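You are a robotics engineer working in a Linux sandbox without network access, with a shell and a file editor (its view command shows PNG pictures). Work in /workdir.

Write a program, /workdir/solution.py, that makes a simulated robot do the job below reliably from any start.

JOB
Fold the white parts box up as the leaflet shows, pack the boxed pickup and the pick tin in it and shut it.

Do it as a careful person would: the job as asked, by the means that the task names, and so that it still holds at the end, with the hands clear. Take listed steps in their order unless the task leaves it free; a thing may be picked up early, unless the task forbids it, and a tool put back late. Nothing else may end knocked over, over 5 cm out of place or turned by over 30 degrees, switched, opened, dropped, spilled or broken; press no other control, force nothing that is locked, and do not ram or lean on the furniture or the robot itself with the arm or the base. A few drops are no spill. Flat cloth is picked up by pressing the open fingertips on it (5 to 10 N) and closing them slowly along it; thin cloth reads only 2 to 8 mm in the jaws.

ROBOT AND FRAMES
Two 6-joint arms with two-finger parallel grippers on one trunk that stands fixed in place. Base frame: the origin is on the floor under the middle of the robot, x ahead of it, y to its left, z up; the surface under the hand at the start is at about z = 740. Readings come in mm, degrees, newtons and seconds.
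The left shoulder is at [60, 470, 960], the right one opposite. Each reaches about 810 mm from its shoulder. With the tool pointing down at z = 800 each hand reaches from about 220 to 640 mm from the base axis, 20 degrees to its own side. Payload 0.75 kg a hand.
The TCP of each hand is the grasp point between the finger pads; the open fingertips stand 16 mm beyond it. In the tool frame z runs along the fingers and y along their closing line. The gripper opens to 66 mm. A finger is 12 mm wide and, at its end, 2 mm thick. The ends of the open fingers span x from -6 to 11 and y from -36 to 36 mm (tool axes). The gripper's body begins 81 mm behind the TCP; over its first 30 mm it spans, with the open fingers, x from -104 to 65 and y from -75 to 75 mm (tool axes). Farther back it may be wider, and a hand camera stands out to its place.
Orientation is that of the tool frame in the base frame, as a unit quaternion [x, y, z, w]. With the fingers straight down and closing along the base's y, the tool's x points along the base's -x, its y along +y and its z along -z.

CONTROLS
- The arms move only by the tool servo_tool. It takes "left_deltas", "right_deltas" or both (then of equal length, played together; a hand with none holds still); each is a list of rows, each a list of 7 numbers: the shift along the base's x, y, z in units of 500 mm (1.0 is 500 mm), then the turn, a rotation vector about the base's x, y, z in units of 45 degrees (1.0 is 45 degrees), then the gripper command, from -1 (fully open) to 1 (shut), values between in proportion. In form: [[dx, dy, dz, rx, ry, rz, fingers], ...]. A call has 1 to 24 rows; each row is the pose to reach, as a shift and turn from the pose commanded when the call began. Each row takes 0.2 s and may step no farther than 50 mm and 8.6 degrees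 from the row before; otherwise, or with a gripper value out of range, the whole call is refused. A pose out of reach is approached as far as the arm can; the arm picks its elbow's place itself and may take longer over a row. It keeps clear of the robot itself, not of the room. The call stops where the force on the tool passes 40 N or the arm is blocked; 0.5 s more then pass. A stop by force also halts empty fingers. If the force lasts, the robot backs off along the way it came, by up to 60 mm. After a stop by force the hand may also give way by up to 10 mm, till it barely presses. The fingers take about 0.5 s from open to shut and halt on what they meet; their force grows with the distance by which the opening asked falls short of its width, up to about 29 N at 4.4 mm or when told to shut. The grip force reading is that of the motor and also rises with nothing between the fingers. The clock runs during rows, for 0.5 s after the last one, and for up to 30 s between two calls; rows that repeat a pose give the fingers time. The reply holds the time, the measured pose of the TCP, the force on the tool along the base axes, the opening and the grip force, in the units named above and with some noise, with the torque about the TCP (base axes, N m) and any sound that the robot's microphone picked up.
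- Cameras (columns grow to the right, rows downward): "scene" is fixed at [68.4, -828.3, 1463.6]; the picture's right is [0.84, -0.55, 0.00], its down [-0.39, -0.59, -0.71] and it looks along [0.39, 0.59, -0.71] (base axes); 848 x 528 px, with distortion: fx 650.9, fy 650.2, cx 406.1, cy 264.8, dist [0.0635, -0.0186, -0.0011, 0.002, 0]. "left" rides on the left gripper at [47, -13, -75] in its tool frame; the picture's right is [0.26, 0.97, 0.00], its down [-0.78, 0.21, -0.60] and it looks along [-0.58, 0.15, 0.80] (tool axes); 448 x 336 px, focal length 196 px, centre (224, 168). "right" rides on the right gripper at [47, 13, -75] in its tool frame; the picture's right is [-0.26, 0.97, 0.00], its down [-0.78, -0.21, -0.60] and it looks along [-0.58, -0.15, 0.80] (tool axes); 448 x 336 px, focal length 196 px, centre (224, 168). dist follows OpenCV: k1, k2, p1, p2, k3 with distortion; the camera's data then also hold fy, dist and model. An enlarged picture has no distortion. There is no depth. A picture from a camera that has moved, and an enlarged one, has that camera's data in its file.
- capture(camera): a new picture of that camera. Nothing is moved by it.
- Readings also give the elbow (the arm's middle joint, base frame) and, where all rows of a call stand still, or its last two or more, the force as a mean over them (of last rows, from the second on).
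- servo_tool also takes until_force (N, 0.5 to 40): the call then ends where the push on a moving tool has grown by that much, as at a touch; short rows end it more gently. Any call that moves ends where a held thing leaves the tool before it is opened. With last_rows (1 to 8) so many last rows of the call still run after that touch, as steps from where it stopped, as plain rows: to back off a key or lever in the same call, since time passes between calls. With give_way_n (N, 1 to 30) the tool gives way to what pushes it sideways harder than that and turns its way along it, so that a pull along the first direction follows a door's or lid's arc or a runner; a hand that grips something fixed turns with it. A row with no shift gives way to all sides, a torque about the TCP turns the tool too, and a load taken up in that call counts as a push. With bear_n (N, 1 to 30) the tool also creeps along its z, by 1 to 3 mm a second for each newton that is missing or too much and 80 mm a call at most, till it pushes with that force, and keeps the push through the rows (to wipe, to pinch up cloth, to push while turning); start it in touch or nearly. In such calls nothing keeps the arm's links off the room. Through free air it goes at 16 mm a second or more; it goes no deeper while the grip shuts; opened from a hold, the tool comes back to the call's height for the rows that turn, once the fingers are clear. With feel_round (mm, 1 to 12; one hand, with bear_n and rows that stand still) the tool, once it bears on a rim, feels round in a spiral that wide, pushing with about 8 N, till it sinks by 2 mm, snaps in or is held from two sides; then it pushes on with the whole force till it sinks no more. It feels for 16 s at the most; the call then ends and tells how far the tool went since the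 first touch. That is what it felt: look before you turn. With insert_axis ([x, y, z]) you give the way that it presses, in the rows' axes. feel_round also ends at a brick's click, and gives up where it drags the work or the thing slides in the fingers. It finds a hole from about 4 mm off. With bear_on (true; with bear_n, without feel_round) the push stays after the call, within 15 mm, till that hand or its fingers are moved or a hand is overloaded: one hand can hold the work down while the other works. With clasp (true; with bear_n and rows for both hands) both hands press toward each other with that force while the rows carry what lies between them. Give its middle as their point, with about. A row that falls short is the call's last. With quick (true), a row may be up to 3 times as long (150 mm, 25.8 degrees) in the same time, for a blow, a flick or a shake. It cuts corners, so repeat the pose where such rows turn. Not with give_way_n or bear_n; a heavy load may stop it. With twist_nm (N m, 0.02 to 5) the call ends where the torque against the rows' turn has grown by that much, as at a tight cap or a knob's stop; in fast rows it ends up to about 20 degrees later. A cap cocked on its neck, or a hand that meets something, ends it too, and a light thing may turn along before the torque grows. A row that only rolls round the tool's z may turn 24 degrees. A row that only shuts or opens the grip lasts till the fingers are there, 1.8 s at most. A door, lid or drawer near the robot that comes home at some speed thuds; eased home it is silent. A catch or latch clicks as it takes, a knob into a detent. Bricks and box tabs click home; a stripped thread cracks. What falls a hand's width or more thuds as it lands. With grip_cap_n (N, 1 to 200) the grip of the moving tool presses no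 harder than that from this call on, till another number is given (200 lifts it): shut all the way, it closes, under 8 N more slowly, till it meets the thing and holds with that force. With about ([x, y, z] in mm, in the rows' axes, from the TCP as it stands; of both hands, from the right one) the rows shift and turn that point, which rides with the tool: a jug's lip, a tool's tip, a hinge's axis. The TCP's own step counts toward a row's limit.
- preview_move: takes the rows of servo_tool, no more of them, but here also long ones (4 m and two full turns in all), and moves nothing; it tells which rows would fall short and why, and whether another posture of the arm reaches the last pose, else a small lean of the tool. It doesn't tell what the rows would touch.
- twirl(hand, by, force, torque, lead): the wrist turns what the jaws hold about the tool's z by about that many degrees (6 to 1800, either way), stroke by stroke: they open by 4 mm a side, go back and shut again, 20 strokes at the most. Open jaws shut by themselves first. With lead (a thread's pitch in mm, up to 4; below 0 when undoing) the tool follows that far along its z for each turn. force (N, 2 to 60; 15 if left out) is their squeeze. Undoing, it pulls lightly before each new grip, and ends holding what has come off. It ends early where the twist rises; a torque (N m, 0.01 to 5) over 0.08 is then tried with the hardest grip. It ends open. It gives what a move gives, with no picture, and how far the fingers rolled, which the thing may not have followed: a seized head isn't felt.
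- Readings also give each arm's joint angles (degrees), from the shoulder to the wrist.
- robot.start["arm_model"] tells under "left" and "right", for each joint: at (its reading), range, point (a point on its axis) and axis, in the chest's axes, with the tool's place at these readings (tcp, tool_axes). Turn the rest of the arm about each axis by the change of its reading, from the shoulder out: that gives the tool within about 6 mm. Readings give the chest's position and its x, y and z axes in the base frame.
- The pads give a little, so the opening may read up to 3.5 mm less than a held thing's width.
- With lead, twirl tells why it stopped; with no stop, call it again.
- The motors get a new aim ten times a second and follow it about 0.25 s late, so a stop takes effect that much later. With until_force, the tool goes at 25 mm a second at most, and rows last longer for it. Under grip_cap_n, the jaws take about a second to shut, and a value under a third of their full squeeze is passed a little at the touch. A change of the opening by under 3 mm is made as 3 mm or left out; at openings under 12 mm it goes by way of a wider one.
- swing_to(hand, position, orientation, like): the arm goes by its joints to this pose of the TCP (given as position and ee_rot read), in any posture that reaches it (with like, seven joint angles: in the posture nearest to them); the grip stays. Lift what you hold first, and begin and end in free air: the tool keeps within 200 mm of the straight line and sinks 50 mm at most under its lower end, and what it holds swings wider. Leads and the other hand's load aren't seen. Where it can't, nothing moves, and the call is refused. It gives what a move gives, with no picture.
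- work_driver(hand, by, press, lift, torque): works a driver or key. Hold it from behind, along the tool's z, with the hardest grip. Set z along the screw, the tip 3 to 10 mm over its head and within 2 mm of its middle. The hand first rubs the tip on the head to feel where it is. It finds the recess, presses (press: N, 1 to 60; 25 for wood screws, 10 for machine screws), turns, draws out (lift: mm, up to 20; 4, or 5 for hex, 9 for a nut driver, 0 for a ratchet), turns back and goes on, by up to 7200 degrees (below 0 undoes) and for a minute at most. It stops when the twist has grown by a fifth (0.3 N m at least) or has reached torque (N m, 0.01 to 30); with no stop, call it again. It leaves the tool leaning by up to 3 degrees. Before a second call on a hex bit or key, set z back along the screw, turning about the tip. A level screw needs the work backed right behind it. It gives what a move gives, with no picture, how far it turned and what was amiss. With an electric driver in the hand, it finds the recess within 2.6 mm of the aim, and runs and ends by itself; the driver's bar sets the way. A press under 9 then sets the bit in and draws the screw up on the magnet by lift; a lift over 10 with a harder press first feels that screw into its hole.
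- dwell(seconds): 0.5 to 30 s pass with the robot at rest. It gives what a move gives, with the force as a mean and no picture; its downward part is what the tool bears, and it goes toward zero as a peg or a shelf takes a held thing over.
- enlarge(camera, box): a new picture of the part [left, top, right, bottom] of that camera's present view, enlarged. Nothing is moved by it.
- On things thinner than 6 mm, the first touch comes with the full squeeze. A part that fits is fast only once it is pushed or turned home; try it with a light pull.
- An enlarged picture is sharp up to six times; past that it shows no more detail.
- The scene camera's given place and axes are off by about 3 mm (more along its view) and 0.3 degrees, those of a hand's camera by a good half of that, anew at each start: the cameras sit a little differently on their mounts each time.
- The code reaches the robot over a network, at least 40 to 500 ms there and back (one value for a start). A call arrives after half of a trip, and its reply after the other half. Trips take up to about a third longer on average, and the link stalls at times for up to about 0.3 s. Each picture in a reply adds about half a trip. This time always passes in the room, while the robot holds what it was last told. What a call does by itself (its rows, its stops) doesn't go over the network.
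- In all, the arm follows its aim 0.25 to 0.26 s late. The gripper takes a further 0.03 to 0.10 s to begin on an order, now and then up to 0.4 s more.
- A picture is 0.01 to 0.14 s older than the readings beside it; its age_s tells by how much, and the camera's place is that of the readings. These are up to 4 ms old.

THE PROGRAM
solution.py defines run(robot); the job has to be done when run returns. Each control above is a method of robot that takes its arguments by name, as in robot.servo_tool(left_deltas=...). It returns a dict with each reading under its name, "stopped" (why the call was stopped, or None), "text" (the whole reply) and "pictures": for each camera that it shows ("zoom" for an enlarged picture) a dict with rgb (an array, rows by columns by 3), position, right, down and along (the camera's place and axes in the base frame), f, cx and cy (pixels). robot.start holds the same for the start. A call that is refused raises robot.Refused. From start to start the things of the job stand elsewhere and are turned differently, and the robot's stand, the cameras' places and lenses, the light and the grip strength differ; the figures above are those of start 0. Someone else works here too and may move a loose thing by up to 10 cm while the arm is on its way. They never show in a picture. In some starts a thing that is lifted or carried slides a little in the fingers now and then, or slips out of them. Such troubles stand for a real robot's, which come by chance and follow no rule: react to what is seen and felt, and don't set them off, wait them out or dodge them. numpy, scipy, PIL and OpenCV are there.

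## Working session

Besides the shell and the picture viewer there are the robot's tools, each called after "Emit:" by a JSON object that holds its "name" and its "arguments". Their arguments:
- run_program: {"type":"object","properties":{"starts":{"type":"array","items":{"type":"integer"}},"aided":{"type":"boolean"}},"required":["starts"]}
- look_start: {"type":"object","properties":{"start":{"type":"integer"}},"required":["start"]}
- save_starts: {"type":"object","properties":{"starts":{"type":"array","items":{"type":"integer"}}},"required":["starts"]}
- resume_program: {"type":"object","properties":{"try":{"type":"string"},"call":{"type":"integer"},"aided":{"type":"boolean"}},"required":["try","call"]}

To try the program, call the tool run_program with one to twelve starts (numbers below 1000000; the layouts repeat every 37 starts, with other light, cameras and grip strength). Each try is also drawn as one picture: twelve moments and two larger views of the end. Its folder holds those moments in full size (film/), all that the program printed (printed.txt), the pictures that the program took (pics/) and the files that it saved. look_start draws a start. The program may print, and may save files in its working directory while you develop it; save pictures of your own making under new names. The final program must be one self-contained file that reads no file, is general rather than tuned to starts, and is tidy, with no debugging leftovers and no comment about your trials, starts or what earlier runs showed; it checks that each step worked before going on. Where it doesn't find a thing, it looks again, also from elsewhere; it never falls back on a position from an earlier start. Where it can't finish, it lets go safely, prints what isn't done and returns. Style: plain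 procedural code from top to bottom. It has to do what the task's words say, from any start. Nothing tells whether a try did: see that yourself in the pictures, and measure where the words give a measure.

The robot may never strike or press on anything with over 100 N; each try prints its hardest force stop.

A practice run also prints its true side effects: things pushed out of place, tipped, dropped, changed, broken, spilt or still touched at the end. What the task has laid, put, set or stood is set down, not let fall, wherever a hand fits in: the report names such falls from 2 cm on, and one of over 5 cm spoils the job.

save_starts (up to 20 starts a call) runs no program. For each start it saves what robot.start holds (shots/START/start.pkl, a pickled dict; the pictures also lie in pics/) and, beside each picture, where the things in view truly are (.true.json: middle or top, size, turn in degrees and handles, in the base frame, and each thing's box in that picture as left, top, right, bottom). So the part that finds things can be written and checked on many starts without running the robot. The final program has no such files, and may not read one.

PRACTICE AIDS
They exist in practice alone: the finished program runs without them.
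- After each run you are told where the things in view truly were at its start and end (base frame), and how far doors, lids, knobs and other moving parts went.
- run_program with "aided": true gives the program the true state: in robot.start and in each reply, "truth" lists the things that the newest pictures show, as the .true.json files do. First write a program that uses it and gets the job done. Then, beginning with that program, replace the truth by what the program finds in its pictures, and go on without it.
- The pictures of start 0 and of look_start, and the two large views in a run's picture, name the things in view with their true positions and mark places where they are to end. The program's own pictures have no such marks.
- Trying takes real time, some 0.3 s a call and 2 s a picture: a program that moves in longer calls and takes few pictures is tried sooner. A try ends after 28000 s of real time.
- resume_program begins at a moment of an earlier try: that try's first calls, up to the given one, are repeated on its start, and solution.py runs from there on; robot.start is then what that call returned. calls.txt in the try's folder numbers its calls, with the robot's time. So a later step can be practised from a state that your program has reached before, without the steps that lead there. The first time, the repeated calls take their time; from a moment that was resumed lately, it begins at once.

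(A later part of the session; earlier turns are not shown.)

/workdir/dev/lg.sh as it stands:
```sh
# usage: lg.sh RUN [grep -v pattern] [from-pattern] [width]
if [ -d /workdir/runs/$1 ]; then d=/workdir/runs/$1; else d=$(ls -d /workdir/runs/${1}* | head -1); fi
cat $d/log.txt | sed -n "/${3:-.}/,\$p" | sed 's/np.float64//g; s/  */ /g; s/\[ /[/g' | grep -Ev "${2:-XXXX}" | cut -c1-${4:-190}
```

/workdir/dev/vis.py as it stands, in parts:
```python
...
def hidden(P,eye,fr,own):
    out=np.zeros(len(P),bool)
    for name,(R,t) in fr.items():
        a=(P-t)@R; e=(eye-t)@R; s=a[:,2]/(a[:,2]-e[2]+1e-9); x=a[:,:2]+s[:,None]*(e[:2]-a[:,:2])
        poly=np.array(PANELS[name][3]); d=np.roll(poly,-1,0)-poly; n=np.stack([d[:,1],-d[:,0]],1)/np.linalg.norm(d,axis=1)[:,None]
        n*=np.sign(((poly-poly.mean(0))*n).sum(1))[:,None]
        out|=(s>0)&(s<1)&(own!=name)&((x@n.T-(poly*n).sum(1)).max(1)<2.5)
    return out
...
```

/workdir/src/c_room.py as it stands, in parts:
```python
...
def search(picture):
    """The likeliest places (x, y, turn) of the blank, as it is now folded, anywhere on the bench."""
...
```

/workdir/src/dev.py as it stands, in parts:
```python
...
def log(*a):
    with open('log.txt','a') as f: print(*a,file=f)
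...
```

Emit:
{"name": "run_program", "arguments": {"starts": [0,6,8,9,12,2,10,14], "aided": true}}

```text
start 0: the program ran to its end; ended at 1361 s after 600 calls; force stops 0; side effects: po box is still touched; po box right back ear is still touched; picture: runs/052_start0/film.png
truly, at the start (base frame, mm): white parts box middle [440.0, -264.0, 741.0], turned 179.0 degrees; boxed pickup middle [420.0, 114.0, 750.0], turned 105.0 degrees; white parts box inside top [440.0, -266.0, 743.0], turned 179.0 degrees; pick tin middle [436.0, -1.0, 749.0], turned -179.0 degrees; white parts box back wall middle [438.0, -372.0, 741.0], turned to -0.0 degrees (shut 90.0, open 0.0); white parts box inner wall middle [442.0, -100.0, 741.0], turned to -0.0 degrees (shut 90.0, open 0.0); white parts box lid middle [437.0, -474.0, 741.0], turned to 0.0 degrees (shut 90.0, open 0.0); white parts box wall top middle [442.0, -128.0, 741.0], turned to -0.0 degrees (shut 90.0, open 0.0); white parts box right front ear middle [329.0, -155.0, 741.0], turned to -0.0 degrees (shut 90.0, open 0.0); white parts box right back ear middle [326.0, -370.0, 741.0], turned to 0.0 degrees (shut 90.0, open 0.0); white parts box right lid wing middle [335.0, -475.0, 741.0], turned to 0.0 degrees (shut 90.0, open 0.0); white parts box left back ear middle [550.0, -373.0, 741.0], turned to 0.0 degrees (shut 90.0, open 0.0); white parts box left lid wing middle [539.0, -478.0, 741.0], turned to 0.0 degrees (shut 90.0, open 0.0); white parts box front wall middle [441.0, -157.0, 741.0], turned to -0.0 degrees (shut 90.0, open 0.0); white parts box lid flap middle [436.0, -571.0, 741.0], turned to 0.0 degrees (shut 90.0, open 0.0); white parts box right side middle [328.0,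 -263.0, 741.0], turned to 0.0 degrees (shut 90.0, open 0.0)
truly, at the end (base frame, mm): white parts box middle [388.0, -33.0, 741.0], turned -177.0 degrees; boxed pickup middle [316.0, 227.0, 753.0], turned -179.0 degrees; white parts box inside top [388.0, -35.0, 743.0], turned -177.0 degrees; pick tin middle [514.0, 210.0, 749.0], turned 171.0 degrees; white parts box back wall middle [394.0, -140.0, 741.0], turned to 0.0 degrees (shut 90.0, open 0.0); white parts box left back ear middle [450.0, -105.0, 767.0], turned to 94.3 degrees (shut 90.0, open 0.0); white parts box right back ear middle [335.0, -120.0, 766.0], turned to 78.5 degrees (shut 90.0, open 0.0); white parts box left side middle [474.0, -28.0, 767.0], turned to 89.8 degrees (shut 90.0, open 0.0); white parts box right side middle [302.0, -38.0, 767.0], turned to 91.9 degrees (shut 90.0, open 0.0); white parts box right front ear middle [327.0, 40.0, 766.0], turned to 93.1 degrees (shut 90.0, open 0.0); white parts box left front ear middle [440.0, 50.0, 767.0], turned to 87.7 degrees (shut 90.0, open 0.0); white parts box front wall middle [382.0, 65.0, 762.0], turned to 51.4 degrees (shut 90.0, open 0.0); white parts box inner wall middle [382.0, 66.0, 808.0], turned to 50.1 degrees (shut 90.0, open 0.0); white parts box lid middle [400.0, -242.0, 741.0], turned to -0.0 degrees (shut 90.0, open 0.0); white parts box wall top middle [381.0, 81.0, 785.0], turned to 25.9 degrees (shut 90.0, open 0.0); white parts box left lid wing middle [502.0, -239.0, 742.0], turned to 0.1 degrees (shut 90.0, open 0.0)
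truly, parts that move: white parts box back wall turns from 90 (shut) to 0 (open) degrees: -0 at the start, -0.2 to 1 on the way, 0 at the end; white parts box inner wall turns from 90 (shut) to 0 (open) degrees: -0 at the start, -0 to 107 on the way, 50.1 at the end; white parts box lid turns from 90 (shut) to 0 (open) degrees: 0 at the start, -0.3 to 0.1 on the way, -0 at the end; white parts box wall top turns from 90 (shut) to 0 (open) degrees: -0 at the start, -0.3 to 97.8 on the way, 25.9 at the end; white parts box right front ear turns from 90 (shut) to 0 (open) degrees: -0 at the start, -66.6 to 172 on the way, 93.1 at the end; white parts box right back ear turns from 90 (shut) to 0 (open) degrees: 0 at the start, -66.8 to 172 on the way, 78.5 at the end; white parts box right lid wing turns from 90 (shut) to 0 (open) degrees: 0 at the start, 0 to 0.3 on the way, 0.2 at the end; white parts box left back ear turns from 90 (shut) to 0 (open) degrees: 0 at the start, -42.3 to 172 on the way, 94.3 at the end
close_front: the tabs do not click home
close_front: the tabs do not click home
close_front: the tabs do not click home

start 6: the program ran to its end; ended at 1759 s after 747 calls; force stops 1, the hardest at 40 N; side effects: pb green plug1 was pushed out of place; po box roll is still touched; picture: runs/052_start6/film.png
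truly, at the start (base frame, mm): white parts box middle [381.0, -161.0, 741.0], turned -148.0 degrees; boxed pickup middle [424.0, 248.0, 750.0], turned -179.0 degrees; white parts box inside top [382.0, -162.0, 743.0], turned -148.0 degrees; pick tin middle [406.0, 114.0, 749.0], turned 8.0 degrees; white parts box front wall middle [324.0, -70.0, 741.0], turned to -0.0 degrees (shut 90.0, open 0.0); white parts box right side middle [286.0, -221.0, 741.0], turned to -0.0 degrees (shut 90.0, open 0.0); white parts box wall top middle [308.0, -46.0, 741.0], turned to -0.0 degrees (shut 90.0, open 0.0); white parts box right front ear middle [229.0, -130.0, 741.0], turned to -0.0 degrees (shut 90.0, open 0.0); white parts box inner wall middle [293.0, -22.0, 741.0], turned to -0.0 degrees (shut 90.0, open 0.0); white parts box left side middle [476.0, -100.0, 741.0], turned to 0.0 degrees (shut 90.0, open 0.0); white parts box left front ear middle [418.0, -10.0, 741.0], turned to -0.0 degrees (shut 90.0, open 0.0); white parts box back wall middle [439.0, -251.0, 741.0], turned to -0.0 degrees (shut 90.0, open 0.0); white parts box right back ear middle [344.0, -311.0, 741.0], turned to 0.0 degrees (shut 90.0, open 0.0); white parts box left back ear middle [533.0, -191.0, 741.0], turned to 0.0 degrees (shut 90.0, open 0.0); green power plug middle [433.0, 338.0, 745.0], turned -90.0 degrees; green power lead middle [340.0, 371.0, 743.0]
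truly, at the end (base frame, mm): white parts box middle [286.0, 544.0, 849.0], turned -179.0 degrees; boxed pickup middle [258.0, 526.0, 819.0], turned -97.0 degrees; white parts box inside top [286.0, 542.0, 847.0], turned -179.0 degrees; pick tin middle [328.0, 523.0, 799.0], turned -7.0 degrees; white parts box wall top middle [284.0, 509.0, 936.0], turned to 74.2 degrees (shut 90.0, open 0.0); white parts box inner wall middle [284.0, 532.0, 927.0], turned to 104.7 degrees (shut 90.0, open 0.0); white parts box front wall middle [284.0, 535.0, 934.0], turned to 89.7 degrees (shut 90.0, open 0.0); white parts box left side middle [373.0, 520.0, 856.0], turned to 89.6 degrees (shut 90.0, open 0.0); white parts box right side middle [200.0, 518.0, 851.0], turned to 89.4 degrees (shut 90.0, open 0.0); white parts box left back ear middle [347.0, 504.0, 777.0], turned to 87.2 degrees (shut 90.0, open 0.0); white parts box right back ear middle [230.0, 502.0, 774.0], turned to 87.1 degrees (shut 90.0, open 0.0); white parts box back wall middle [289.0, 505.0, 758.0], turned to 54.8 degrees (shut 90.0, open 0.0); white parts box left lid wing middle [371.0, 405.0, 777.0], turned to 91.7 degrees (shut 90.0, open 0.0); white parts box lid middle [290.0, 405.0, 755.0], turned to 29.2 degrees (shut 90.0, open 0.0); white parts box right lid wing middle [209.0, 403.0, 773.0], turned to 92.3 degrees (shut 90.0, open 0.0); white parts box lid flap middle [291.0, 320.0, 781.0], turned to 58.9 degrees (shut 90.0, open 0.0)
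truly, parts that move: white parts box front wall turns from 90 (shut) to 0 (open) degrees: -0 at the start, -0.2 to 90.7 on the way, 89.7 at the end; white parts box right side turns from 90 (shut) to 0 (open) degrees: -0 at the start, -0 to 155.3 on the way, 89.4 at the end; white parts box wall top turns from 90 (shut) to 0 (open) degrees: -0 at the start, -0.1 to 97.3 on the way, 74.2 at the end; white parts box right front ear turns from 90 (shut) to 0 (open) degrees: -0 at the start, -50.7 to 172 on the way, 89.6 at the end; white parts box inner wall turns from 90 (shut) to 0 (open) degrees: -0 at the start, -0.1 to 108.8 on the way, 104.7 at the end; white parts box left side turns from 90 (shut) to 0 (open) degrees: 0 at the start, 0 to 152.7 on the way, 89.6 at the end; white parts box left front ear turns from 90 (shut) to 0 (open) degrees: -0 at the start, -41.4 to 172 on the way, 89.6 at the end; white parts box back wall turns from 90 (shut) to 0 (open) degrees: -0 at the start, -0.5 to 90.7 on the way, 54.8 at the end
shut: the left hand cannot reach its work
shut: the box is nowhere to be seen
shut: no hand can slide the box

start 8: the program ran to its end; ended at 1886 s after 823 calls; force stops 1, the hardest at 40 N; side effects: none; picture: runs/052_start8/film.png
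truly, at the start (base frame, mm): white parts box middle [423.0, -282.0, 741.0], turned 169.0 degrees; boxed pickup middle [350.0, 32.0, 750.0], turned 159.0 degrees; white parts box inside top [423.0, -284.0, 743.0], turned 169.0 degrees; pick tin middle [304.0, -63.0, 749.0], turned -84.0 degrees; white parts box right front ear middle [334.0, -155.0, 741.0], turned to -0.0 degrees (shut 90.0, open 0.0); white parts box inner wall middle [455.0, -120.0, 741.0], turned to -0.0 degrees (shut 90.0, open 0.0); white parts box wall top middle [449.0, -148.0, 741.0], turned to -0.0 degrees (shut 90.0, open 0.0); white parts box front wall middle [444.0, -177.0, 741.0], turned to -0.0 degrees (shut 90.0, open 0.0); white parts box right back ear middle [293.0, -365.0, 741.0], turned to 0.0 degrees (shut 90.0, open 0.0); white parts box right side middle [313.0, -260.0, 741.0], turned to -0.0 degrees (shut 90.0, open 0.0); white parts box back wall middle [403.0, -387.0, 741.0], turned to -0.0 degrees (shut 90.0, open 0.0); white parts box right lid wing middle [283.0, -471.0, 741.0], turned to 0.0 degrees (shut 90.0, open 0.0); white parts box lid middle [383.0, -487.0, 741.0], turned to 0.0 degrees (shut 90.0, open 0.0); green power plug middle [383.0, 288.0, 745.0], turned -90.0 degrees; green power lead middle [290.0, 321.0, 743.0]; white parts box left front ear middle [554.0, -198.0, 741.0], turned to -0.0 degrees (shut 90.0, open 0.0)
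truly, at the end (base frame, mm): white parts box middle [391.0, -40.0, 741.0], turned -179.0 degrees; boxed pickup middle [357.0, -50.0, 753.0], turned -88.0 degrees; white parts box inside top [391.0, -42.0, 743.0], turned -179.0 degrees; pick tin middle [432.0, -30.0, 752.0], turned -77.0 degrees; red jack plug middle [373.0, 427.0, 747.0], turned -90.0 degrees; green power plug middle [383.0, 352.0, 745.0], turned -90.0 degrees; green power lead middle [290.0, 321.0, 743.0]; bush nut middle [241.0, -655.0, 753.0], turned -90.0 degrees; green power plug middle [383.0, 288.0, 745.0], turned -90.0 degrees; bush nut middle [241.0, -697.0, 753.0], turned -90.0 degrees; bush nut middle [241.0, -739.0, 753.0], turned -90.0 degrees; peg board middle [224.0, -760.0, 749.0], turned -90.0 degrees; white parts box back wall middle [393.0, -123.0, 767.0], turned to 87.7 degrees (shut 90.0, open 0.0); wiring chart middle [686.0, 600.0, 873.0], turned -90.0 degrees; leaflet middle [667.0, -280.0, 873.0], turned -99.0 degrees
truly, parts that move: white parts box right front ear turns from 90 (shut) to 0 (open) degrees: -0 at the start, -48.3 to 172 on the way, 89.6 at the end; white parts box inner wall turns from 90 (shut) to 0 (open) degrees: -0 at the start, -0.1 to 109.7 on the way, 84.7 at the end; white parts box wall top turns from 90 (shut) to 0 (open) degrees: -0 at the start, -0 to 95.7 on the way, 94.5 at the end; white parts box front wall turns from 90 (shut) to 0 (open) degrees: -0 at the start, -0.2 to 90.7 on the way, 89.5 at the end; white parts box right back ear turns from 90 (shut) to 0 (open) degrees: 0 at the start, -48.6 to 172 on the way, 89.5 at the end; white parts box right side turns from 90 (shut) to 0 (open) degrees: -0 at the start, -0 to 154.6 on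 the way, 89.8 at the end; white parts box back wall turns from 90 (shut) to 0 (open) degrees: -0 at the start, -0.6 to 90.6 on the way, 87.7 at the end; white parts box right lid wing turns from 90 (shut) to 0 (open) degrees: 0 at the start, 0 to 170.2 on the way, 90.4 at the end

start 9: the program ran to its end; ended at 2300 s after 1039 calls; force stops 0; side effects: none; picture: runs/052_start9/film.png
truly, at the start (base frame, mm): white parts box middle [406.0, -213.0, 741.0], turned -171.0 degrees; boxed pickup middle [608.0, 135.0, 750.0], turned -8.0 degrees; white parts box inside top [406.0, -215.0, 743.0], turned -171.0 degrees; pick tin middle [423.0, 111.0, 749.0], turned -96.0 degrees; white parts box back wall middle [423.0, -319.0, 741.0], turned to -0.0 degrees (shut 90.0, open 0.0); white parts box inner wall middle [380.0, -51.0, 741.0], turned to -0.0 degrees (shut 90.0, open 0.0); white parts box right side middle [295.0, -231.0, 741.0], turned to -0.0 degrees (shut 90.0, open 0.0); white parts box right back ear middle [312.0, -336.0, 741.0], turned to 0.0 degrees (shut 90.0, open 0.0); white parts box wall top middle [385.0, -79.0, 741.0], turned to -0.0 degrees (shut 90.0, open 0.0); white parts box left side middle [517.0, -196.0, 741.0], turned to 0.0 degrees (shut 90.0, open 0.0); white parts box left back ear middle [533.0, -301.0, 741.0], turned to 0.0 degrees (shut 90.0, open 0.0); white parts box front wall middle [389.0, -107.0, 741.0], turned to -0.0 degrees (shut 90.0, open 0.0); white parts box lid middle [439.0, -420.0, 741.0], turned to 0.0 degrees (shut 90.0, open 0.0); white parts box right front ear middle [279.0, -124.0, 741.0], turned to -0.0 degrees (shut 90.0, open 0.0); white parts box right lid wing middle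 [339.0, -439.0, 741.0], turned to 0.0 degrees (shut 90.0, open 0.0); white parts box left front ear middle [500.0, -89.0, 741.0], turned to -0.0 degrees (shut 90.0, open 0.0)
truly, at the end (base frame, mm): white parts box middle [384.0, 1.0, 742.0], turned -179.0 degrees; boxed pickup middle [608.0, 135.0, 750.0], turned -8.0 degrees; white parts box inside top [384.0, 0.0, 743.0], turned -179.0 degrees; pick tin middle [427.0, 234.0, 749.0], turned 54.0 degrees; red jack plug middle [473.0, 427.0, 747.0], turned -90.0 degrees; green power lead middle [390.0, 321.0, 743.0]; green power plug middle [483.0, 352.0, 745.0], turned -90.0 degrees; green power plug middle [483.0, 288.0, 745.0], turned -90.0 degrees; white parts box wall top middle [382.0, 80.0, 792.0], turned to 91.7 degrees (shut 90.0, open 0.0); white parts box front wall middle [382.0, 83.0, 767.0], turned to 89.5 degrees (shut 90.0, open 0.0); white parts box inner wall middle [382.0, 76.0, 767.0], turned to 87.5 degrees (shut 90.0, open 0.0)
truly, parts that move: white parts box back wall turns from 90 (shut) to 0 (open) degrees: -0 at the start, -0.8 to 0.4 on the way, -0.7 at the end; white parts box inner wall turns from 90 (shut) to 0 (open) degrees: -0 at the start, -0.2 to 109.7 on the way, 87.5 at the end; white parts box right side turns from 90 (shut) to 0 (open) degrees: -0 at the start, -0 to 160.7 on the way, 91.3 at the end; white parts box right back ear turns from 90 (shut) to 0 (open) degrees: 0 at the start, -68.6 to 172 on the way, 92.4 at the end; white parts box wall top turns from 90 (shut) to 0 (open) degrees: -0 at the start, -0.2 to 98 on the way, 91.7 at the end; white parts box left side turns from 90 (shut) to 0 (open) degrees: 0 at the start, 0 to 154.2 on the way, 90.1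 at the end; white parts box left back ear turns from 90 (shut) to 0 (open) degrees: 0 at the start, -47.2 to 172 on the way, 93.5 at the end; white parts box front wall turns from 90 (shut) to 0 (open) degrees: -0 at the start, -0.2 to 90.6 on the way, 89.5 at the end
pack: the pickup cannot be taken
pack: the pickup cannot be taken
pack: the pickup cannot be taken

start 12: the program ran to its end; ended at 1112 s after 570 calls; force stops 0; side effects: none; picture: runs/052_start12/film.png
truly, at the start (base frame, mm): white parts box middle [425.0, -79.0, 741.0], turned -175.0 degrees; boxed pickup middle [501.0, 188.0, 750.0], turned -14.0 degrees; white parts box inside top [425.0, -81.0, 743.0], turned -175.0 degrees; pick tin middle [392.0, 169.0, 749.0], turned -171.0 degrees; white parts box right side middle [313.0, -88.0, 741.0], turned to -0.0 degrees (shut 90.0, open 0.0); white parts box right back ear middle [321.0, -194.0, 741.0], turned to 0.0 degrees (shut 90.0, open 0.0); white parts box back wall middle [433.0, -186.0, 741.0], turned to -0.0 degrees (shut 90.0, open 0.0); white parts box right front ear middle [304.0, 20.0, 741.0], turned to -0.0 degrees (shut 90.0, open 0.0); white parts box front wall middle [416.0, 28.0, 741.0], turned to -0.0 degrees (shut 90.0, open 0.0); white parts box right lid wing middle [340.0, -299.0, 741.0], turned to 0.0 degrees (shut 90.0, open 0.0); white parts box inner wall middle [412.0, 85.0, 741.0], turned to -0.0 degrees (shut 90.0, open 0.0); white parts box wall top middle [414.0, 57.0, 741.0], turned to -0.0 degrees (shut 90.0, open 0.0); white parts box lid middle [441.0, -287.0, 741.0], turned to 0.0 degrees (shut 90.0, open 0.0); white parts box left side middle [536.0, -70.0, 741.0],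 turned to 0.0 degrees (shut 90.0, open 0.0); white parts box left back ear middle [545.0, -176.0, 741.0], turned to 0.0 degrees (shut 90.0, open 0.0); green power lead middle [390.0, 421.0, 743.0]
truly, at the end (base frame, mm): white parts box middle [364.0, 0.0, 742.0], turned -179.0 degrees; boxed pickup middle [508.0, 237.0, 750.0], turned 0.0 degrees; white parts box inside top [364.0, -2.0, 743.0], turned -179.0 degrees; pick tin middle [386.0, 239.0, 749.0], turned -132.0 degrees; white parts box inner wall middle [362.0, 95.0, 803.0], turned to 70.3 degrees (shut 90.0, open 0.0); white parts box wall top middle [361.0, 114.0, 785.0], turned to 22.1 degrees (shut 90.0, open 0.0); white parts box front wall middle [362.0, 97.0, 761.0], turned to 50.9 degrees (shut 90.0, open 0.0); white parts box left back ear middle [422.0, -76.0, 766.0], turned to 92.2 degrees (shut 90.0, open 0.0); white parts box back wall middle [366.0, -108.0, 742.0], turned to 0.1 degrees (shut 90.0, open 0.0); white parts box left front ear middle [418.0, 80.0, 766.0], turned to 88.5 degrees (shut 90.0, open 0.0); white parts box right front ear middle [305.0, 77.0, 767.0], turned to 88.8 degrees (shut 90.0, open 0.0); white parts box right back ear middle [307.0, -84.0, 767.0], turned to 81.2 degrees (shut 90.0, open 0.0); white parts box left side middle [449.0, 1.0, 767.0], turned to 91.8 degrees (shut 90.0, open 0.0); white parts box right side middle [277.0, -2.0, 767.0], turned to 90.2 degrees (shut 90.0, open 0.0); white parts box lid middle [368.0, -210.0, 742.0], turned to -0.1 degrees (shut 90.0, open 0.0); white parts box left lid wing middle [469.0, -211.0, 742.0], turned to 1.4 degrees (shut 90.0, open 0.0)
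truly, parts that move: white parts box right side turns from 90 (shut) to 0 (open) degrees: -0 at the start, -0 to 156.3 on the way, 90.2 at the end; white parts box right back ear turns from 90 (shut) to 0 (open) degrees: 0 at the start, -54.7 to 172 on the way, 81.2 at the end; white parts box back wall turns from 90 (shut) to 0 (open) degrees: -0 at the start, -0.2 to 12.3 on the way, 0.1 at the end; white parts box right front ear turns from 90 (shut) to 0 (open) degrees: -0 at the start, -54.4 to 172 on the way, 88.8 at the end; white parts box front wall turns from 90 (shut) to 0 (open) degrees: -0 at the start, -0.2 to 90.6 on the way, 50.9 at the end; white parts box right lid wing turns from 90 (shut) to 0 (open) degrees: 0 at the start, 0 to 0.5 on the way, 0.4 at the end; white parts box inner wall turns from 90 (shut) to 0 (open) degrees: -0 at the start, -0.1 to 118 on the way, 70.3 at the end; white parts box wall top turns from 90 (shut) to 0 (open) degrees: -0 at the start, -0 to 97.3 on the way, 22.1 at the end
close_front: the tabs do not click home
close_front: the tabs do not click home
close_front: the left hand was stopped on its way

start 2: the program ran to its end; ended at 1610 s after 769 calls; force stops 2, the hardest at 40 N; side effects: none; picture: runs/052_start2/film.png
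truly, at the start (base frame, mm): white parts box middle [472.0, -159.0, 741.0], turned 171.0 degrees; boxed pickup middle [593.0, 163.0, 750.0], turned 171.0 degrees; white parts box inside top [472.0, -160.0, 743.0], turned 171.0 degrees; pick tin middle [315.0, 100.0, 749.0], turned -12.0 degrees; white parts box right front ear middle [379.0, -35.0, 741.0], turned to -0.0 degrees (shut 90.0, open 0.0); white parts box inner wall middle [498.0, 4.0, 741.0], turned to -0.0 degrees (shut 90.0, open 0.0); white parts box wall top middle [494.0, -24.0, 741.0], turned to -0.0 degrees (shut 90.0, open 0.0); white parts box right side middle [361.0, -141.0, 741.0], turned to -0.0 degrees (shut 90.0, open 0.0); white parts box front wall middle [489.0, -53.0, 741.0], turned to -0.0 degrees (shut 90.0, open 0.0); white parts box right back ear middle [344.0, -246.0, 741.0], turned to 0.0 degrees (shut 90.0, open 0.0); green power plug middle [433.0, 338.0, 745.0], turned -90.0 degrees; green power lead middle [340.0, 371.0, 743.0]; white parts box back wall middle [455.0, -265.0, 741.0], turned to -0.0 degrees (shut 90.0, open 0.0); white parts box right lid wing middle [338.0, -352.0, 741.0], turned to 0.0 degrees (shut 90.0, open 0.0); white parts box left front ear middle [600.0, -71.0, 741.0], turned to -0.0 degrees (shut 90.0, open 0.0); green power plug middle [433.0, 402.0, 745.0], turned -90.0 degrees
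truly, at the end (base frame, mm): white parts box middle [364.0, -39.0, 741.0], turned -179.0 degrees; boxed pickup middle [352.0, -16.0, 753.0], turned 92.0 degrees; white parts box inside top [364.0, -41.0, 743.0], turned -179.0 degrees; pick tin middle [422.0, 18.0, 767.0], turned -153.0 degrees; white parts box left back ear middle [424.0, -114.0, 767.0], turned to 93.3 degrees (shut 90.0, open 0.0); white parts box back wall middle [366.0, -146.0, 741.0], turned to -0.0 degrees (shut 90.0, open 0.0); white parts box right back ear middle [308.0, -115.0, 766.0], turned to 96.9 degrees (shut 90.0, open 0.0); white parts box lid middle [368.0, -248.0, 741.0], turned to 0.0 degrees (shut 90.0, open 0.0); white parts box left lid wing middle [450.0, -250.0, 761.0], turned to 91.4 degrees (shut 90.0, open 0.0); white parts box right lid wing middle [287.0, -253.0, 761.0], turned to 92.0 degrees (shut 90.0, open 0.0); white parts box left side middle [451.0, -37.0, 767.0], turned to 89.6 degrees (shut 90.0, open 0.0); white parts box right side middle [278.0, -40.0, 767.0], turned to 91.3 degrees (shut 90.0, open 0.0); white parts box lid flap middle [370.0, -335.0, 760.0], turned to 60.2 degrees (shut 90.0, open 0.0); white parts box wall top middle [363.0, 40.0, 792.0], turned to 92.5 degrees (shut 90.0, open 0.0); white parts box inner wall middle [363.0, 36.0, 767.0], turned to 86.7 degrees (shut 90.0, open 0.0); white parts box front wall middle [363.0, 43.0, 767.0], turned to 89.5 degrees (shut 90.0, open 0.0)
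truly, parts that move: white parts box right front ear turns from 90 (shut) to 0 (open) degrees: -0 at the start, -71.7 to 172 on the way, 89.6 at the end; white parts box inner wall turns from 90 (shut) to 0 (open) degrees: -0 at the start, -0.1 to 104 on the way, 86.7 at the end; white parts box wall top turns from 90 (shut) to 0 (open) degrees: -0 at the start, -0.3 to 93.1 on the way, 92.5 at the end; white parts box right side turns from 90 (shut) to 0 (open) degrees: -0 at the start, -0 to 161.1 on the way, 91.3 at the end; white parts box front wall turns from 90 (shut) to 0 (open) degrees: -0 at the start, -0.2 to 90.3 on the way, 89.5 at the end; white parts box right back ear turns from 90 (shut) to 0 (open) degrees: 0 at the start, -72 to 172 on the way, 96.9 at the end; white parts box back wall turns from 90 (shut) to 0 (open) degrees: -0 at the start, -0.5 to 0.5 on the way, -0 at the end; white parts box right lid wing turns from 90 (shut) to 0 (open) degrees: 0 at the start, 0 to 172 on the way, 92 at the end
close_front: the left hand was stopped
carrying the tin: the left hand was stopped on its way
shut: the box is not where it was
shut: the box is not where it was

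start 10: the program ran to its end; ended at 1496 s after 764 calls; force stops 0; side effects: none; picture: runs/052_start10/film.png
truly, at the start (base frame, mm): white parts box middle [404.0, -153.0, 741.0], turned -150.0 degrees; boxed pickup middle [451.0, 82.0, 750.0], turned 46.0 degrees; white parts box inside top [405.0, -155.0, 743.0], turned -150.0 degrees; pick tin middle [447.0, 220.0, 749.0], turned 73.0 degrees; white parts box right side middle [307.0, -209.0, 741.0], turned to -0.0 degrees (shut 90.0, open 0.0); green power plug middle [483.0, 288.0, 745.0], turned -90.0 degrees; green power lead middle [390.0, 321.0, 743.0]; white parts box back wall middle [458.0, -246.0, 741.0], turned to -0.0 degrees (shut 90.0, open 0.0); white parts box front wall middle [351.0, -60.0, 741.0], turned to -0.0 degrees (shut 90.0, open 0.0); white parts box left front ear middle [448.0, -4.0, 741.0], turned to -0.0 degrees (shut 90.0, open 0.0); white parts box right back ear middle [360.0, -302.0, 741.0], turned to 0.0 degrees (shut 90.0, open 0.0); white parts box right front ear middle [253.0, -116.0, 741.0], turned to -0.0 degrees (shut 90.0, open 0.0); white parts box inner wall middle [322.0, -10.0, 741.0], turned to -0.0 degrees (shut 90.0, open 0.0); white parts box wall top middle [336.0, -35.0, 741.0], turned to -0.0 degrees (shut 90.0, open 0.0); white parts box left side middle [501.0, -97.0, 741.0], turned to 0.0 degrees (shut 90.0, open 0.0); green power plug middle [483.0, 352.0, 745.0], turned -90.0 degrees
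truly, at the end (base frame, mm): white parts box middle [392.0, -42.0, 741.0], turned -179.0 degrees; boxed pickup middle [361.0, -55.0, 753.0], turned -88.0 degrees; white parts box inside top [392.0, -44.0, 743.0], turned -179.0 degrees; pick tin middle [434.0, -50.0, 752.0], turned 13.0 degrees; red jack plug middle [473.0, 427.0, 747.0], turned -90.0 degrees; green power lead middle [390.0, 321.0, 743.0]; bush nut middle [341.0, -655.0, 753.0], turned -90.0 degrees; green power plug middle [483.0, 352.0, 745.0], turned -90.0 degrees; bush nut middle [341.0, -697.0, 753.0], turned -90.0 degrees; green power plug middle [483.0, 288.0, 745.0], turned -90.0 degrees; bush nut middle [341.0, -739.0, 753.0], turned -90.0 degrees; peg board middle [324.0, -760.0, 749.0], turned -90.0 degrees; white parts box back wall middle [394.0, -125.0, 767.0], turned to 87.7 degrees (shut 90.0, open 0.0)
truly, parts that move: white parts box right side turns from 90 (shut) to 0 (open) degrees: -0 at the start, -0 to 158.4 on the way, 89.7 at the end; white parts box back wall turns from 90 (shut) to 0 (open) degrees: -0 at the start, -0.7 to 90.5 on the way, 87.7 at the end; white parts box front wall turns from 90 (shut) to 0 (open) degrees: -0 at the start, -0.2 to 90.6 on the way, 89.4 at the end; white parts box left front ear turns from 90 (shut) to 0 (open) degrees: -0 at the start, -48.7 to 172 on the way, 89.6 at the end; white parts box right back ear turns from 90 (shut) to 0 (open) degrees: 0 at the start, -61.1 to 172 on the way, 89.5 at the end; white parts box right front ear turns from 90 (shut) to 0 (open) degrees: -0 at the start, -60.9 to 172 on the way, 89.6 at the end; white parts box inner wall turns from 90 (shut) to 0 (open) degrees: -0 at the start, -0.1 to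 110.5 on the way, 87.8 at the end; white parts box wall top turns from 90 (shut) to 0 (open) degrees: -0 at the start, -0 to 92.3 on the way, 91.4 at the end

start 14: the program ran to its end; ended at 189 s after 91 calls; force stops 0; side effects: none; picture: runs/052_start14/film.png
truly, at the start (base frame, mm): white parts box middle [358.0, -42.0, 741.0], turned -149.0 degrees; boxed pickup middle [363.0, 201.0, 750.0], turned -108.0 degrees; white parts box inside top [359.0, -43.0, 743.0], turned -149.0 degrees; pick tin middle [317.0, 329.0, 749.0], turned -109.0 degrees; white parts box right side middle [262.0, -100.0, 741.0], turned to -0.0 degrees (shut 90.0, open 0.0); white parts box back wall middle [414.0, -133.0, 741.0], turned to -0.0 degrees (shut 90.0, open 0.0); white parts box right back ear middle [317.0, -191.0, 741.0], turned to 0.0 degrees (shut 90.0, open 0.0); green power plug middle [433.0, 438.0, 745.0], turned -90.0 degrees; white parts box front wall middle [303.0, 50.0, 741.0], turned to -0.0 degrees (shut 90.0, open 0.0); white parts box left side middle [454.0, 16.0, 741.0], turned to 0.0 degrees (shut 90.0, open 0.0); white parts box right front ear middle [207.0, -7.0, 741.0], turned to -0.0 degrees (shut 90.0, open 0.0); green power plug middle [433.0, 502.0, 745.0], turned -90.0 degrees; white parts box left back ear middle [509.0, -75.0, 741.0], turned to 0.0 degrees (shut 90.0, open 0.0); white parts box wall top middle [288.0, 75.0, 741.0], turned to -0.0 degrees (shut 90.0, open 0.0); white parts box lid middle [466.0, -221.0, 741.0], turned to 0.0 degrees (shut 90.0, open 0.0); green power lead middle [340.0, 471.0, 743.0]
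truly, at the end (base frame, mm): white parts box middle [358.0, -42.0, 741.0], turned -149.0 degrees; boxed pickup middle [356.0, 240.0, 750.0], turned -1.0 degrees; white parts box inside top [359.0, -43.0, 743.0], turned -149.0 degrees; pick tin middle [317.0, 329.0, 749.0], turned -109.0 degrees; bush nut middle [291.0, -505.0, 753.0], turned -90.0 degrees; bush nut middle [291.0, -547.0, 753.0], turned -90.0 degrees; green power lead middle [340.0, 471.0, 743.0]; bush nut middle [291.0, -589.0, 753.0], turned -90.0 degrees; green power plug middle [433.0, 502.0, 745.0], turned -90.0 degrees; green power plug middle [433.0, 438.0, 745.0], turned -90.0 degrees; peg board middle [274.0, -610.0, 749.0], turned -90.0 degrees; red jack plug middle [423.0, 577.0, 747.0], turned -90.0 degrees; white parts box right lid wing middle [381.0, -276.0, 741.0], turned to 0.0 degrees (shut 90.0, open 0.0); white parts box lid flap middle [517.0, -304.0, 741.0], turned to 0.0 degrees (shut 90.0, open 0.0); white parts box right back ear middle [317.0, -191.0, 741.0], turned to 0.0 degrees (shut 90.0, open 0.0); white parts box lid middle [466.0, -221.0, 741.0], turned to 0.0 degrees (shut 90.0, open 0.0)
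truly, parts that move: white parts box right side turns from 90 (shut) to 0 (open) degrees: -0 at the start, -0 to -0 on the way, -0 at the end; white parts box back wall turns from 90 (shut) to 0 (open) degrees: -0 at the start, -0 to -0 on the way, -0 at the end; white parts box right back ear turns from 90 (shut) to 0 (open) degrees: 0 at the start, 0 to 0 on the way, 0 at the end; white parts box front wall turns from 90 (shut) to 0 (open) degrees: -0 at the start, -0 to -0 on the way, -0 at the end; white parts box left side turns from 90 (shut) to 0 (open) degrees: 0 at the start, 0 to 0 on the way, 0 at the end; white parts box right front ear turns from 90 (shut) to 0 (open) degrees: -0 at the start, -0 to -0 on the way, -0 at the end; white parts box left back ear turns from 90 (shut) to 0 (open) degrees: 0 at the start, 0 to 0 on the way, 0 at the end; white parts box wall top turns from 90 (shut) to 0 (open) degrees: -0 at the start, -0 to -0 on the way, -0 at the end
raise_sides: the pickup is nowhere to be seen
raise_sides: the pickup is nowhere to be seen
raise_sides: the pickup is nowhere to be seen
```

View /workdir/runs/052_start8/film.png

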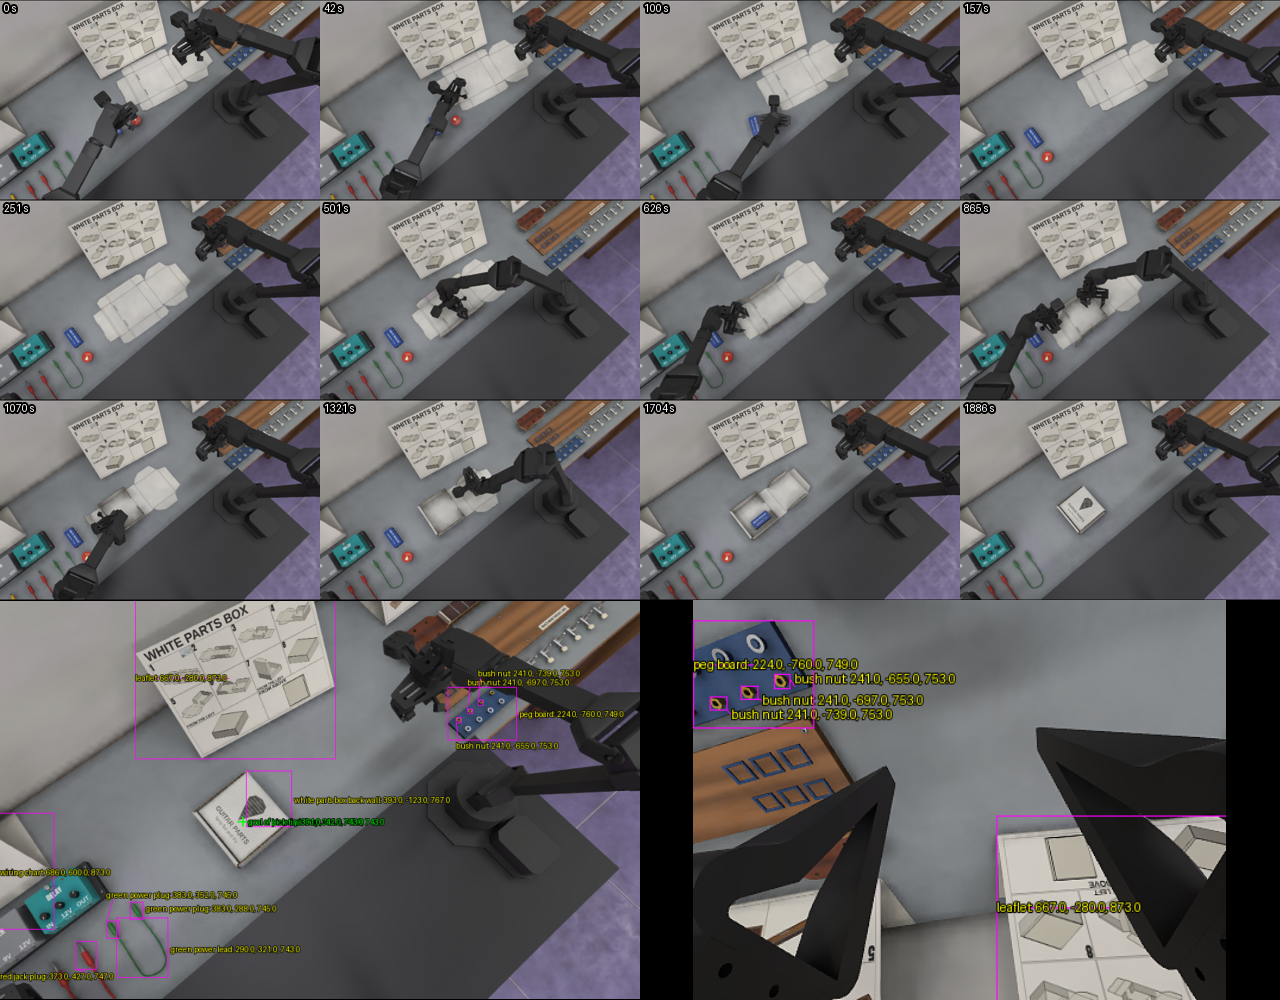

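```bash
cd /workdir
sh dev/lg.sh 052_start0 'choose|flight' 'CHECKPOINT curled' 150 | sed 's/miss=\[[^]]*\]//; s/box=\[.*off/off/' | awk '/FAILED/{print; exit} {print}' | head -70
```

```text
CHECKPOINT curled call 450
 look88 l95/127 T=9~1(4) I=12~1(18) Sn=88~1(92) off=[-2.2 -0.5 -0.5] BAD
 . l #454 tip=[0.3 184.9 15.6]  F=[-6 7 4] w=0.0/0.0 | Efn=93 Ebn=92 T=3 I=18 box=388,-52,-2 t0
 . l #455 tip=[2.4 157.1 54.1]  F=[-2 2 -2] w=0.0/0.0 | F=12 T=14 I=40
 . l #456 tip=[2.7 141.8 69.9]  F=[1 2 -2] w=16.3/0.0 | F=26
 . l #457 tip=[1.7 125. 81.7]  F=[-3 4 2] w=33.0/0.0 | F=39
 . l #458 tip=[1. 103. 89.5]  F=[-3 3 2] w=49.3/0.0 | F=57 I=36
 . l #459 tip=[0.8 78.1 92.9]  F=[-3 3 4] w=64.6/0.7 | F=73 T=12
 . l #460 tip=[0.8 61.8 90.6]  F=[-1 3 4] w=64.6/0.4 | F=84
 . l #461 tip=[-1. 115.5 88.4]  F=[3 -1 -3] w=47.0/0.1 | F=58 T=7 I=24
 . l #462 tip=[-0.3 152.8 60.4]  F=[3 -1 -3] w=14.7/0.0 | F=40 T=5 I=20
 look89 s221/287 l97/171 s224/289 l111/215 F=39~1(40) T=14~2(5) I=17~3(20) off=[-2.4 -0.8 0.2] BAD
 . l #469 tip=[2.6 132.8 63.1]  F=[-1 1 2] w=47.0/0.0 | 
 . l #470 tip=[2.4 122. 37.3]  F=[-1 2 1] w=30.4/0.0 | 
 . l #471 tip=[2.3 121.5 37.1]  F=[-4 4 6] w=2.9/29.4 | F=41 T=14 I=22
 . l #472 tip=[2.4 118.8 40.1]  F=[-3 2 1] w=2.9/29.1 | F=45
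 . l #473 tip=[2.4 116.9 42. ]  F=[-4 4 4] w=2.9/28.7 | F=48 T=25
 . l #474 tip=[2.3 120.3 38.3]  F=[-6 6 5] w=2.9/28.5 | F=42 T=41
 . l #475 tip=[2.7 124.2 32.9]  F=[-5 7 5] w=2.9/29.2 | F=34 T=59
 . l #476 tip=[2.4 120.7 37.9]  F=[6 -6 -2] w=2.6/29.0 | F=41 T=41 I=15
 . l #477 tip=[2.3 119.5 39.3]  F=[6 -5 -2] w=2.6/29.1 | F=43 T=34 I=14
 . l #478 tip=[0.4 119.4 38.4]  F=[-2 2 1] w=44.2/0.0 | F=40 T=29
 . l #479 tip=[0.2 123.1 111.2]  F=[0 0 -3] w=56.3/0.0 | 
 look90 s226/283 l52/115 s225/286 l85/156 F=33~3(40) T=43~4(29) off=[-3.4 -0.5 -0.7] BAD
CHECKPOINT broken call 483
 look91 l82/90 T=38~3(29) I=10~3(15) off=[-4. -1.3 -1. ] BAD
 . l #487 tip=[-0.6 131.4 58.3]  F=[-2 2 1] w=20.5/0.0 | 
 . l #488 tip=[1.7 93.2 71.6]  F=[-1 3 2] w=52.2/0.0 | F=68 T=32 I=20
 . l #489 tip=[2. 75.1 72.5]  F=[-1 3 3] w=65.9/0.0 | F=78 T=39 I=24
 . l #490 tip=[1.7 60.4 64.3]  F=[-2 3 5] w=55.7/1.3 | F=87 T=49 I=30
 . l #491 tip=[1.6 57.5 58.6]  F=[-2 2 6] w=52.5/1.7 | F=89 T=57 I=34
 . l #492 tip=[2.4 54.1 50.9]  F=[-1 1 3] w=46.4/1.1 | F=90 T=66 I=40
 . l #493 tip=[4.4 49.8 39.3]  F=[-4 2 4] w=43.8/0.9 | Sf=88 T=80 I=42
 . l #494 tip=[3.6 44.9 27.9]  F=[-5 6 5] w=38.4/3.2 | Sf=90 Eff=91 F=89 T=93 I=40
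 . l #495 tip=[3.4 51.3 20.1]  F=[-5 4 2] w=31.4/2.4 | Efn=92 F=90 T=98 I=48
 STOP stopped in row 3 (left hand): the held thing left the tool; the commanded pose is now the measured one
 . l #497 tip=[3.2 58.9 18.2]  F=[-3 4 8] w=23.0/8.1 | I=60
 . l #498 tip=[3.5 63.3 17.9]  F=[6 -3 13] w=21.4/24.5 | Efn=90 F=89 T=96 I=64
 . l #499 tip=[1.1 68.5 18.2]  F=[5 -7 3] w=20.5/27.8 | T=92 I=69
pinch l #500 tip=[1. 73.8 18.1]  F=[4 -4 2] w=20.2/26.3 | T=91 I=71
pinch l #501 tip=[1.1 74.1 18.5]  F=[0 1 2] w=19.5/25.0 | T=89 I=74
pinch l #502 tip=[1.1 74.3 18.6]  F=[1 0 3] w=19.2/23.8 | I=76
pinch l #503 tip=[1.2 74.5 18.6]  F=[0 0 2] w=18.9/22.5 | T=86 I=78
drag tip=[1.4 74.7 18. ] lean=0.4 F=[-2. 4. 22.] w=18.6/17.4 F=88.7 T=85.6 I=79.0 [387.0, -51.0, 741.0] 0
drag tip=[1.4 75. 17.6] lean=0.3 F=[-2. 3. 28.] w=18.6/16.7 F=88.7 T=85.1 I=79.7 [387.0, -51.0, 741.0] 0
drag tip=[1.7 74.8 15.7] lean=0.2 F=[-4. 3. 27.] w=19.2/15.5 F=88.7 T=84.7 I=80.3 [387.0, -52.0, 741.0] 0
drag tip=[0.9 73.9 6.6] lean=0.1 F=[3. -4. 19.] w=21.4/10.7 F=88.7 T=84.2 I=81.1 [387.0, -51.0, 741.0] 0
up tip=[-3.6 78.8 88.4] lean=-1.2 F=[1. -1. -2.] w=28.2/0.1 F=51.6 T=55.4 I=46.8 [385.0, -41.0, 742.0] 0
 look92 s210/262 l8/41 s234/298 l62/171 F=50~5(52) T=51~4(55) I=118~5(47) Sf=85~1(90) Eff=95~1(89) Efn=96~1(90) off=[-2.8 0. -0.
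FAILED the tabs do not click home
```

```bash
cd /workdir; cat > dev/roll.py <<'EOF'
import re,sys,glob
for a in sys.argv[1:]:
  for d in sorted(glob.glob('/workdir/runs/'+a)):
    st={}; out=[]; on=False
    for l in open(d+'/log.txt'):
        if l.startswith('  look'): continue
        tail=l.split('|')[-1] if '|' in l else l
        for k,v in re.findall(r'\b(Sf|Sn|Eff|Efn|F|T|I)=(-?[\d.]+)',tail): st[k]=round(float(v))
        if 'CHECKPOINT broken' in l: on=True; out.append('\n  S%s/%s E%s/%s rest %s,%s,%s:'%tuple(st.get(k) for k in 'Sf Sn Eff Efn F T I'.split())); continue
        if not on: continue
        if 'click' in l and '>>' in l: out.append('CLICK'+str(l.count('click')))
        elif 'STOP' in l: out.append('!' if 'left the tool' in l else 'FORCE')
        elif 'FAILED' in l or 'CHECKPOINT close' in l: out.append(l.strip()[:30]); on=False
        elif 'tip=' in l:
            w=re.search(r'w=([\d.]+)',l)[1]; t=l.split()[0]
            out.append((t[0] if t!='.' else '')+('' if st['F']>87 else 'F%d,'%st['F'])+'%d/%d'%(st['T'],st['I'])+(f'w{float(w):.0f}' if t=='pinch' else ''))
    print(d.split('/')[-1],' '.join(out))
EOF
python3 dev/roll.py '052_*' 050_start3 050_start17 050_start1 050_start8
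```

```text
052_start0 
  S86/92 E94/93 rest 40,29,14: F40,29/14 F68,32/20 F78,39/24 F87,49/30 57/34 66/40 80/42 93/40 98/48 ! 98/60 96/64 92/69 p91/71w20 p89/74w20 p89/76w19 p86/78w19 d86/79 d85/80 d85/80 d84/81 uF52,55/47 FAILED the tabs do not click h 
  S90/92 E91/90 rest 52,55,47: F51,55/47 F59,59/47 F61,59/49 F59,44/77 F59,37/84 F69,29/90 F74,12/104 F74,12/104 F74,12/104 F74,12/104 pF73,12/104w42 pF73,12/104w42 pF72,12/104w42 pF72,12/106w42 dF71,14/104 dF70,16/102 dF67,20/100 dF67,24/96 FORCE uF58,32/60 FAILED the tabs do not click h 
  S92/92 E115/93 rest 58,32,60: F56,38/61 F59,42/63 F62,42/63 F58,28/93 F58,26/95 F69,18/99 F74,8/107 F74,8/107 F74,10/105 F73,10/105 pF72,10/105w42 pF72,10/105w42 pF72,10/105w42 pF71,12/105w42 dF70,16/102 dF69,18/100 dF68,20/98 dF67,24/95 FORCE uF55,35/62 FAILED the tabs do not click h
052_start10 
  S86/92 E96/94 rest 36,26,22: F36,26/22 F64,31/30 F72,37/34 F83,43/40 F86,53/48 61/55 69/55 76/59 86/64 92/67 88/76 77/92 p70/110w8 d70/110 d72/108 d78/103 CLICK2 d80/101 u79/100 l84/95 l91/88 CHECKPOINT close_front call 47
052_start12 
  S88/91 E94/94 rest 40,34,15: F40,34/15 F67,40/20 F76,47/23 F85,61/30 F85,65/30 75/34 87/34 97/38 97/49 ! 97/61 97/64 95/64 p93/69w21 p91/71w21 p83/83w18 p80/88w17 d79/89 d77/91 d77/91 d76/93 uF51,56/54 FAILED the tabs do not click h 
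  S90/91 E90/90 rest 51,56,54: F51,56/54 F55,56/54 F56,56/54 F49,54/69 F52,47/75 F69,33/84 F74,12/103 F74,12/103 F74,12/103 F74,12/103 pF74,12/103w41 pF73,12/103w41 pF73,12/103w41 pF72,12/103w41 dF72,14/102 dF71,16/101 dF66,22/97 dF66,27/93 FORCE uF58,28/56 FAILED the tabs do not click h 
  S92/92 E94/121 rest 58,28,56: F60,38/60 F64,42/64 F60,42/64 F46,48/76 ! F50,35/88 F69,32/88 F77,6/116 F79,6/116 F79,6/116 F79,6/118 pF79,6/118w39 pF79,6/118w39 pF79,6/118w39 pF79,6/118w39 dF79,7/116 dF80,8/117 dF81,10/117 dF81,16/112 FORCE uF76,22/101 FORCE FAILED the left hand was stopp
052_start14 
052_start2 
  S88/92 E94/94 rest 36,27,22: F36,27/22 F61,33/32 F69,38/37 F80,44/42 F82,52/50 F86,59/55 67/57 FORCE FAILED the left hand was stopp 
  S88/92 E94/94 rest 90,67,57: F49,41/36 F58,43/36 F66,47/39 F76,54/44 F78,62/50 F82,67/58 F84,71/61 F86,76/61 86/66 ! 91/71 80/87 ! 77/103 p77/103w9 d78/102 d79/102 CLICK2 d80/101 d80/101 u79/100 l92/87 l93/86 CHECKPOINT close_front call 56
052_start6 
  S85/90 E95/96 rest 42,26,17: F42,26/17 F67,29/22 F75,35/26 F85,45/32 57/41 66/44 81/44 91/43 97/53 ! 97/62 89/73 ! 78/101 p78/101w8 d80/100 CLICK2 d80/100 d80/100 d80/100 u80/99 l94/85 l95/84 CHECKPOINT close_front call 45
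052_start8 
  S86/90 E95/96 rest 38,26,20: F38,26/20 F66,30/28 F74,37/34 F86,44/39 52/47 62/51 70/58 81/58 92/58 ! 96/64 85/80 ! 70/109 p70/109w8 d73/107 CLICK2 d80/100 d80/100 d81/100 u80/99 l94/86 l95/85 CHECKPOINT close_front call 55
052_start9 
  S88/92 E94/98 rest 41,29,16: F41,29/16 F65,32/19 F75,39/23 F86,52/30 63/36 74/38 90/36 97/36 97/51 97/59 92/70 83/83 p70/110w8 d71/109 d73/107 d77/103 d79/102 u79/100 CLICK2 l90/90 l92/87 CHECKPOINT close_front call 48
050_start3 
  S85/90 E93/94 rest 50,7,24: F49,7/24 F70,7/24 F83,7/24 29/46 49/50 52/53 62/66 68/69 ! 76/77 78/85 76/94 ! 70/110 p74/106w8 d74/106 d75/106 d75/106 d75/105 u74/105 CLICK2 l88/91 FAILED the box is not where it
050_start17 
  S84/88 E94/94 rest 52,18,22: F52,18/22 F70,18/22 F81,20/22 32/34 48/42 62/42 73/53 85/48 94/54 94/64 90/72 70/104 p74/106w8 d75/105 d78/102 CLICK2 d81/99 d81/99 u81/98 l88/91 l91/88 CHECKPOINT close_front call 56
050_start1 
  S84/86 E94/94 rest 50,16,20: F50,16/20 F68,16/20 F81,16/20 34/34 54/39 54/42 57/71 62/73 66/85 66/96 66/104 ! 66/112 p66/112w8 d67/113 d68/112 d68/112 d68/112 uF52,39/66 FAILED the tabs do not click h
050_start8 
  S86/88 E94/95 rest 49,6,29: F49,6/29 F69,6/29 F81,6/29 16/53 30/66 43/70 47/78 47/93 42/110 ! 42/120 45/123 ! ! ! 56/121 p58/121w8 d60/120 d60/119 d61/119 d61/119 u36/115 FORCE FAILED the left hand was stopp
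```

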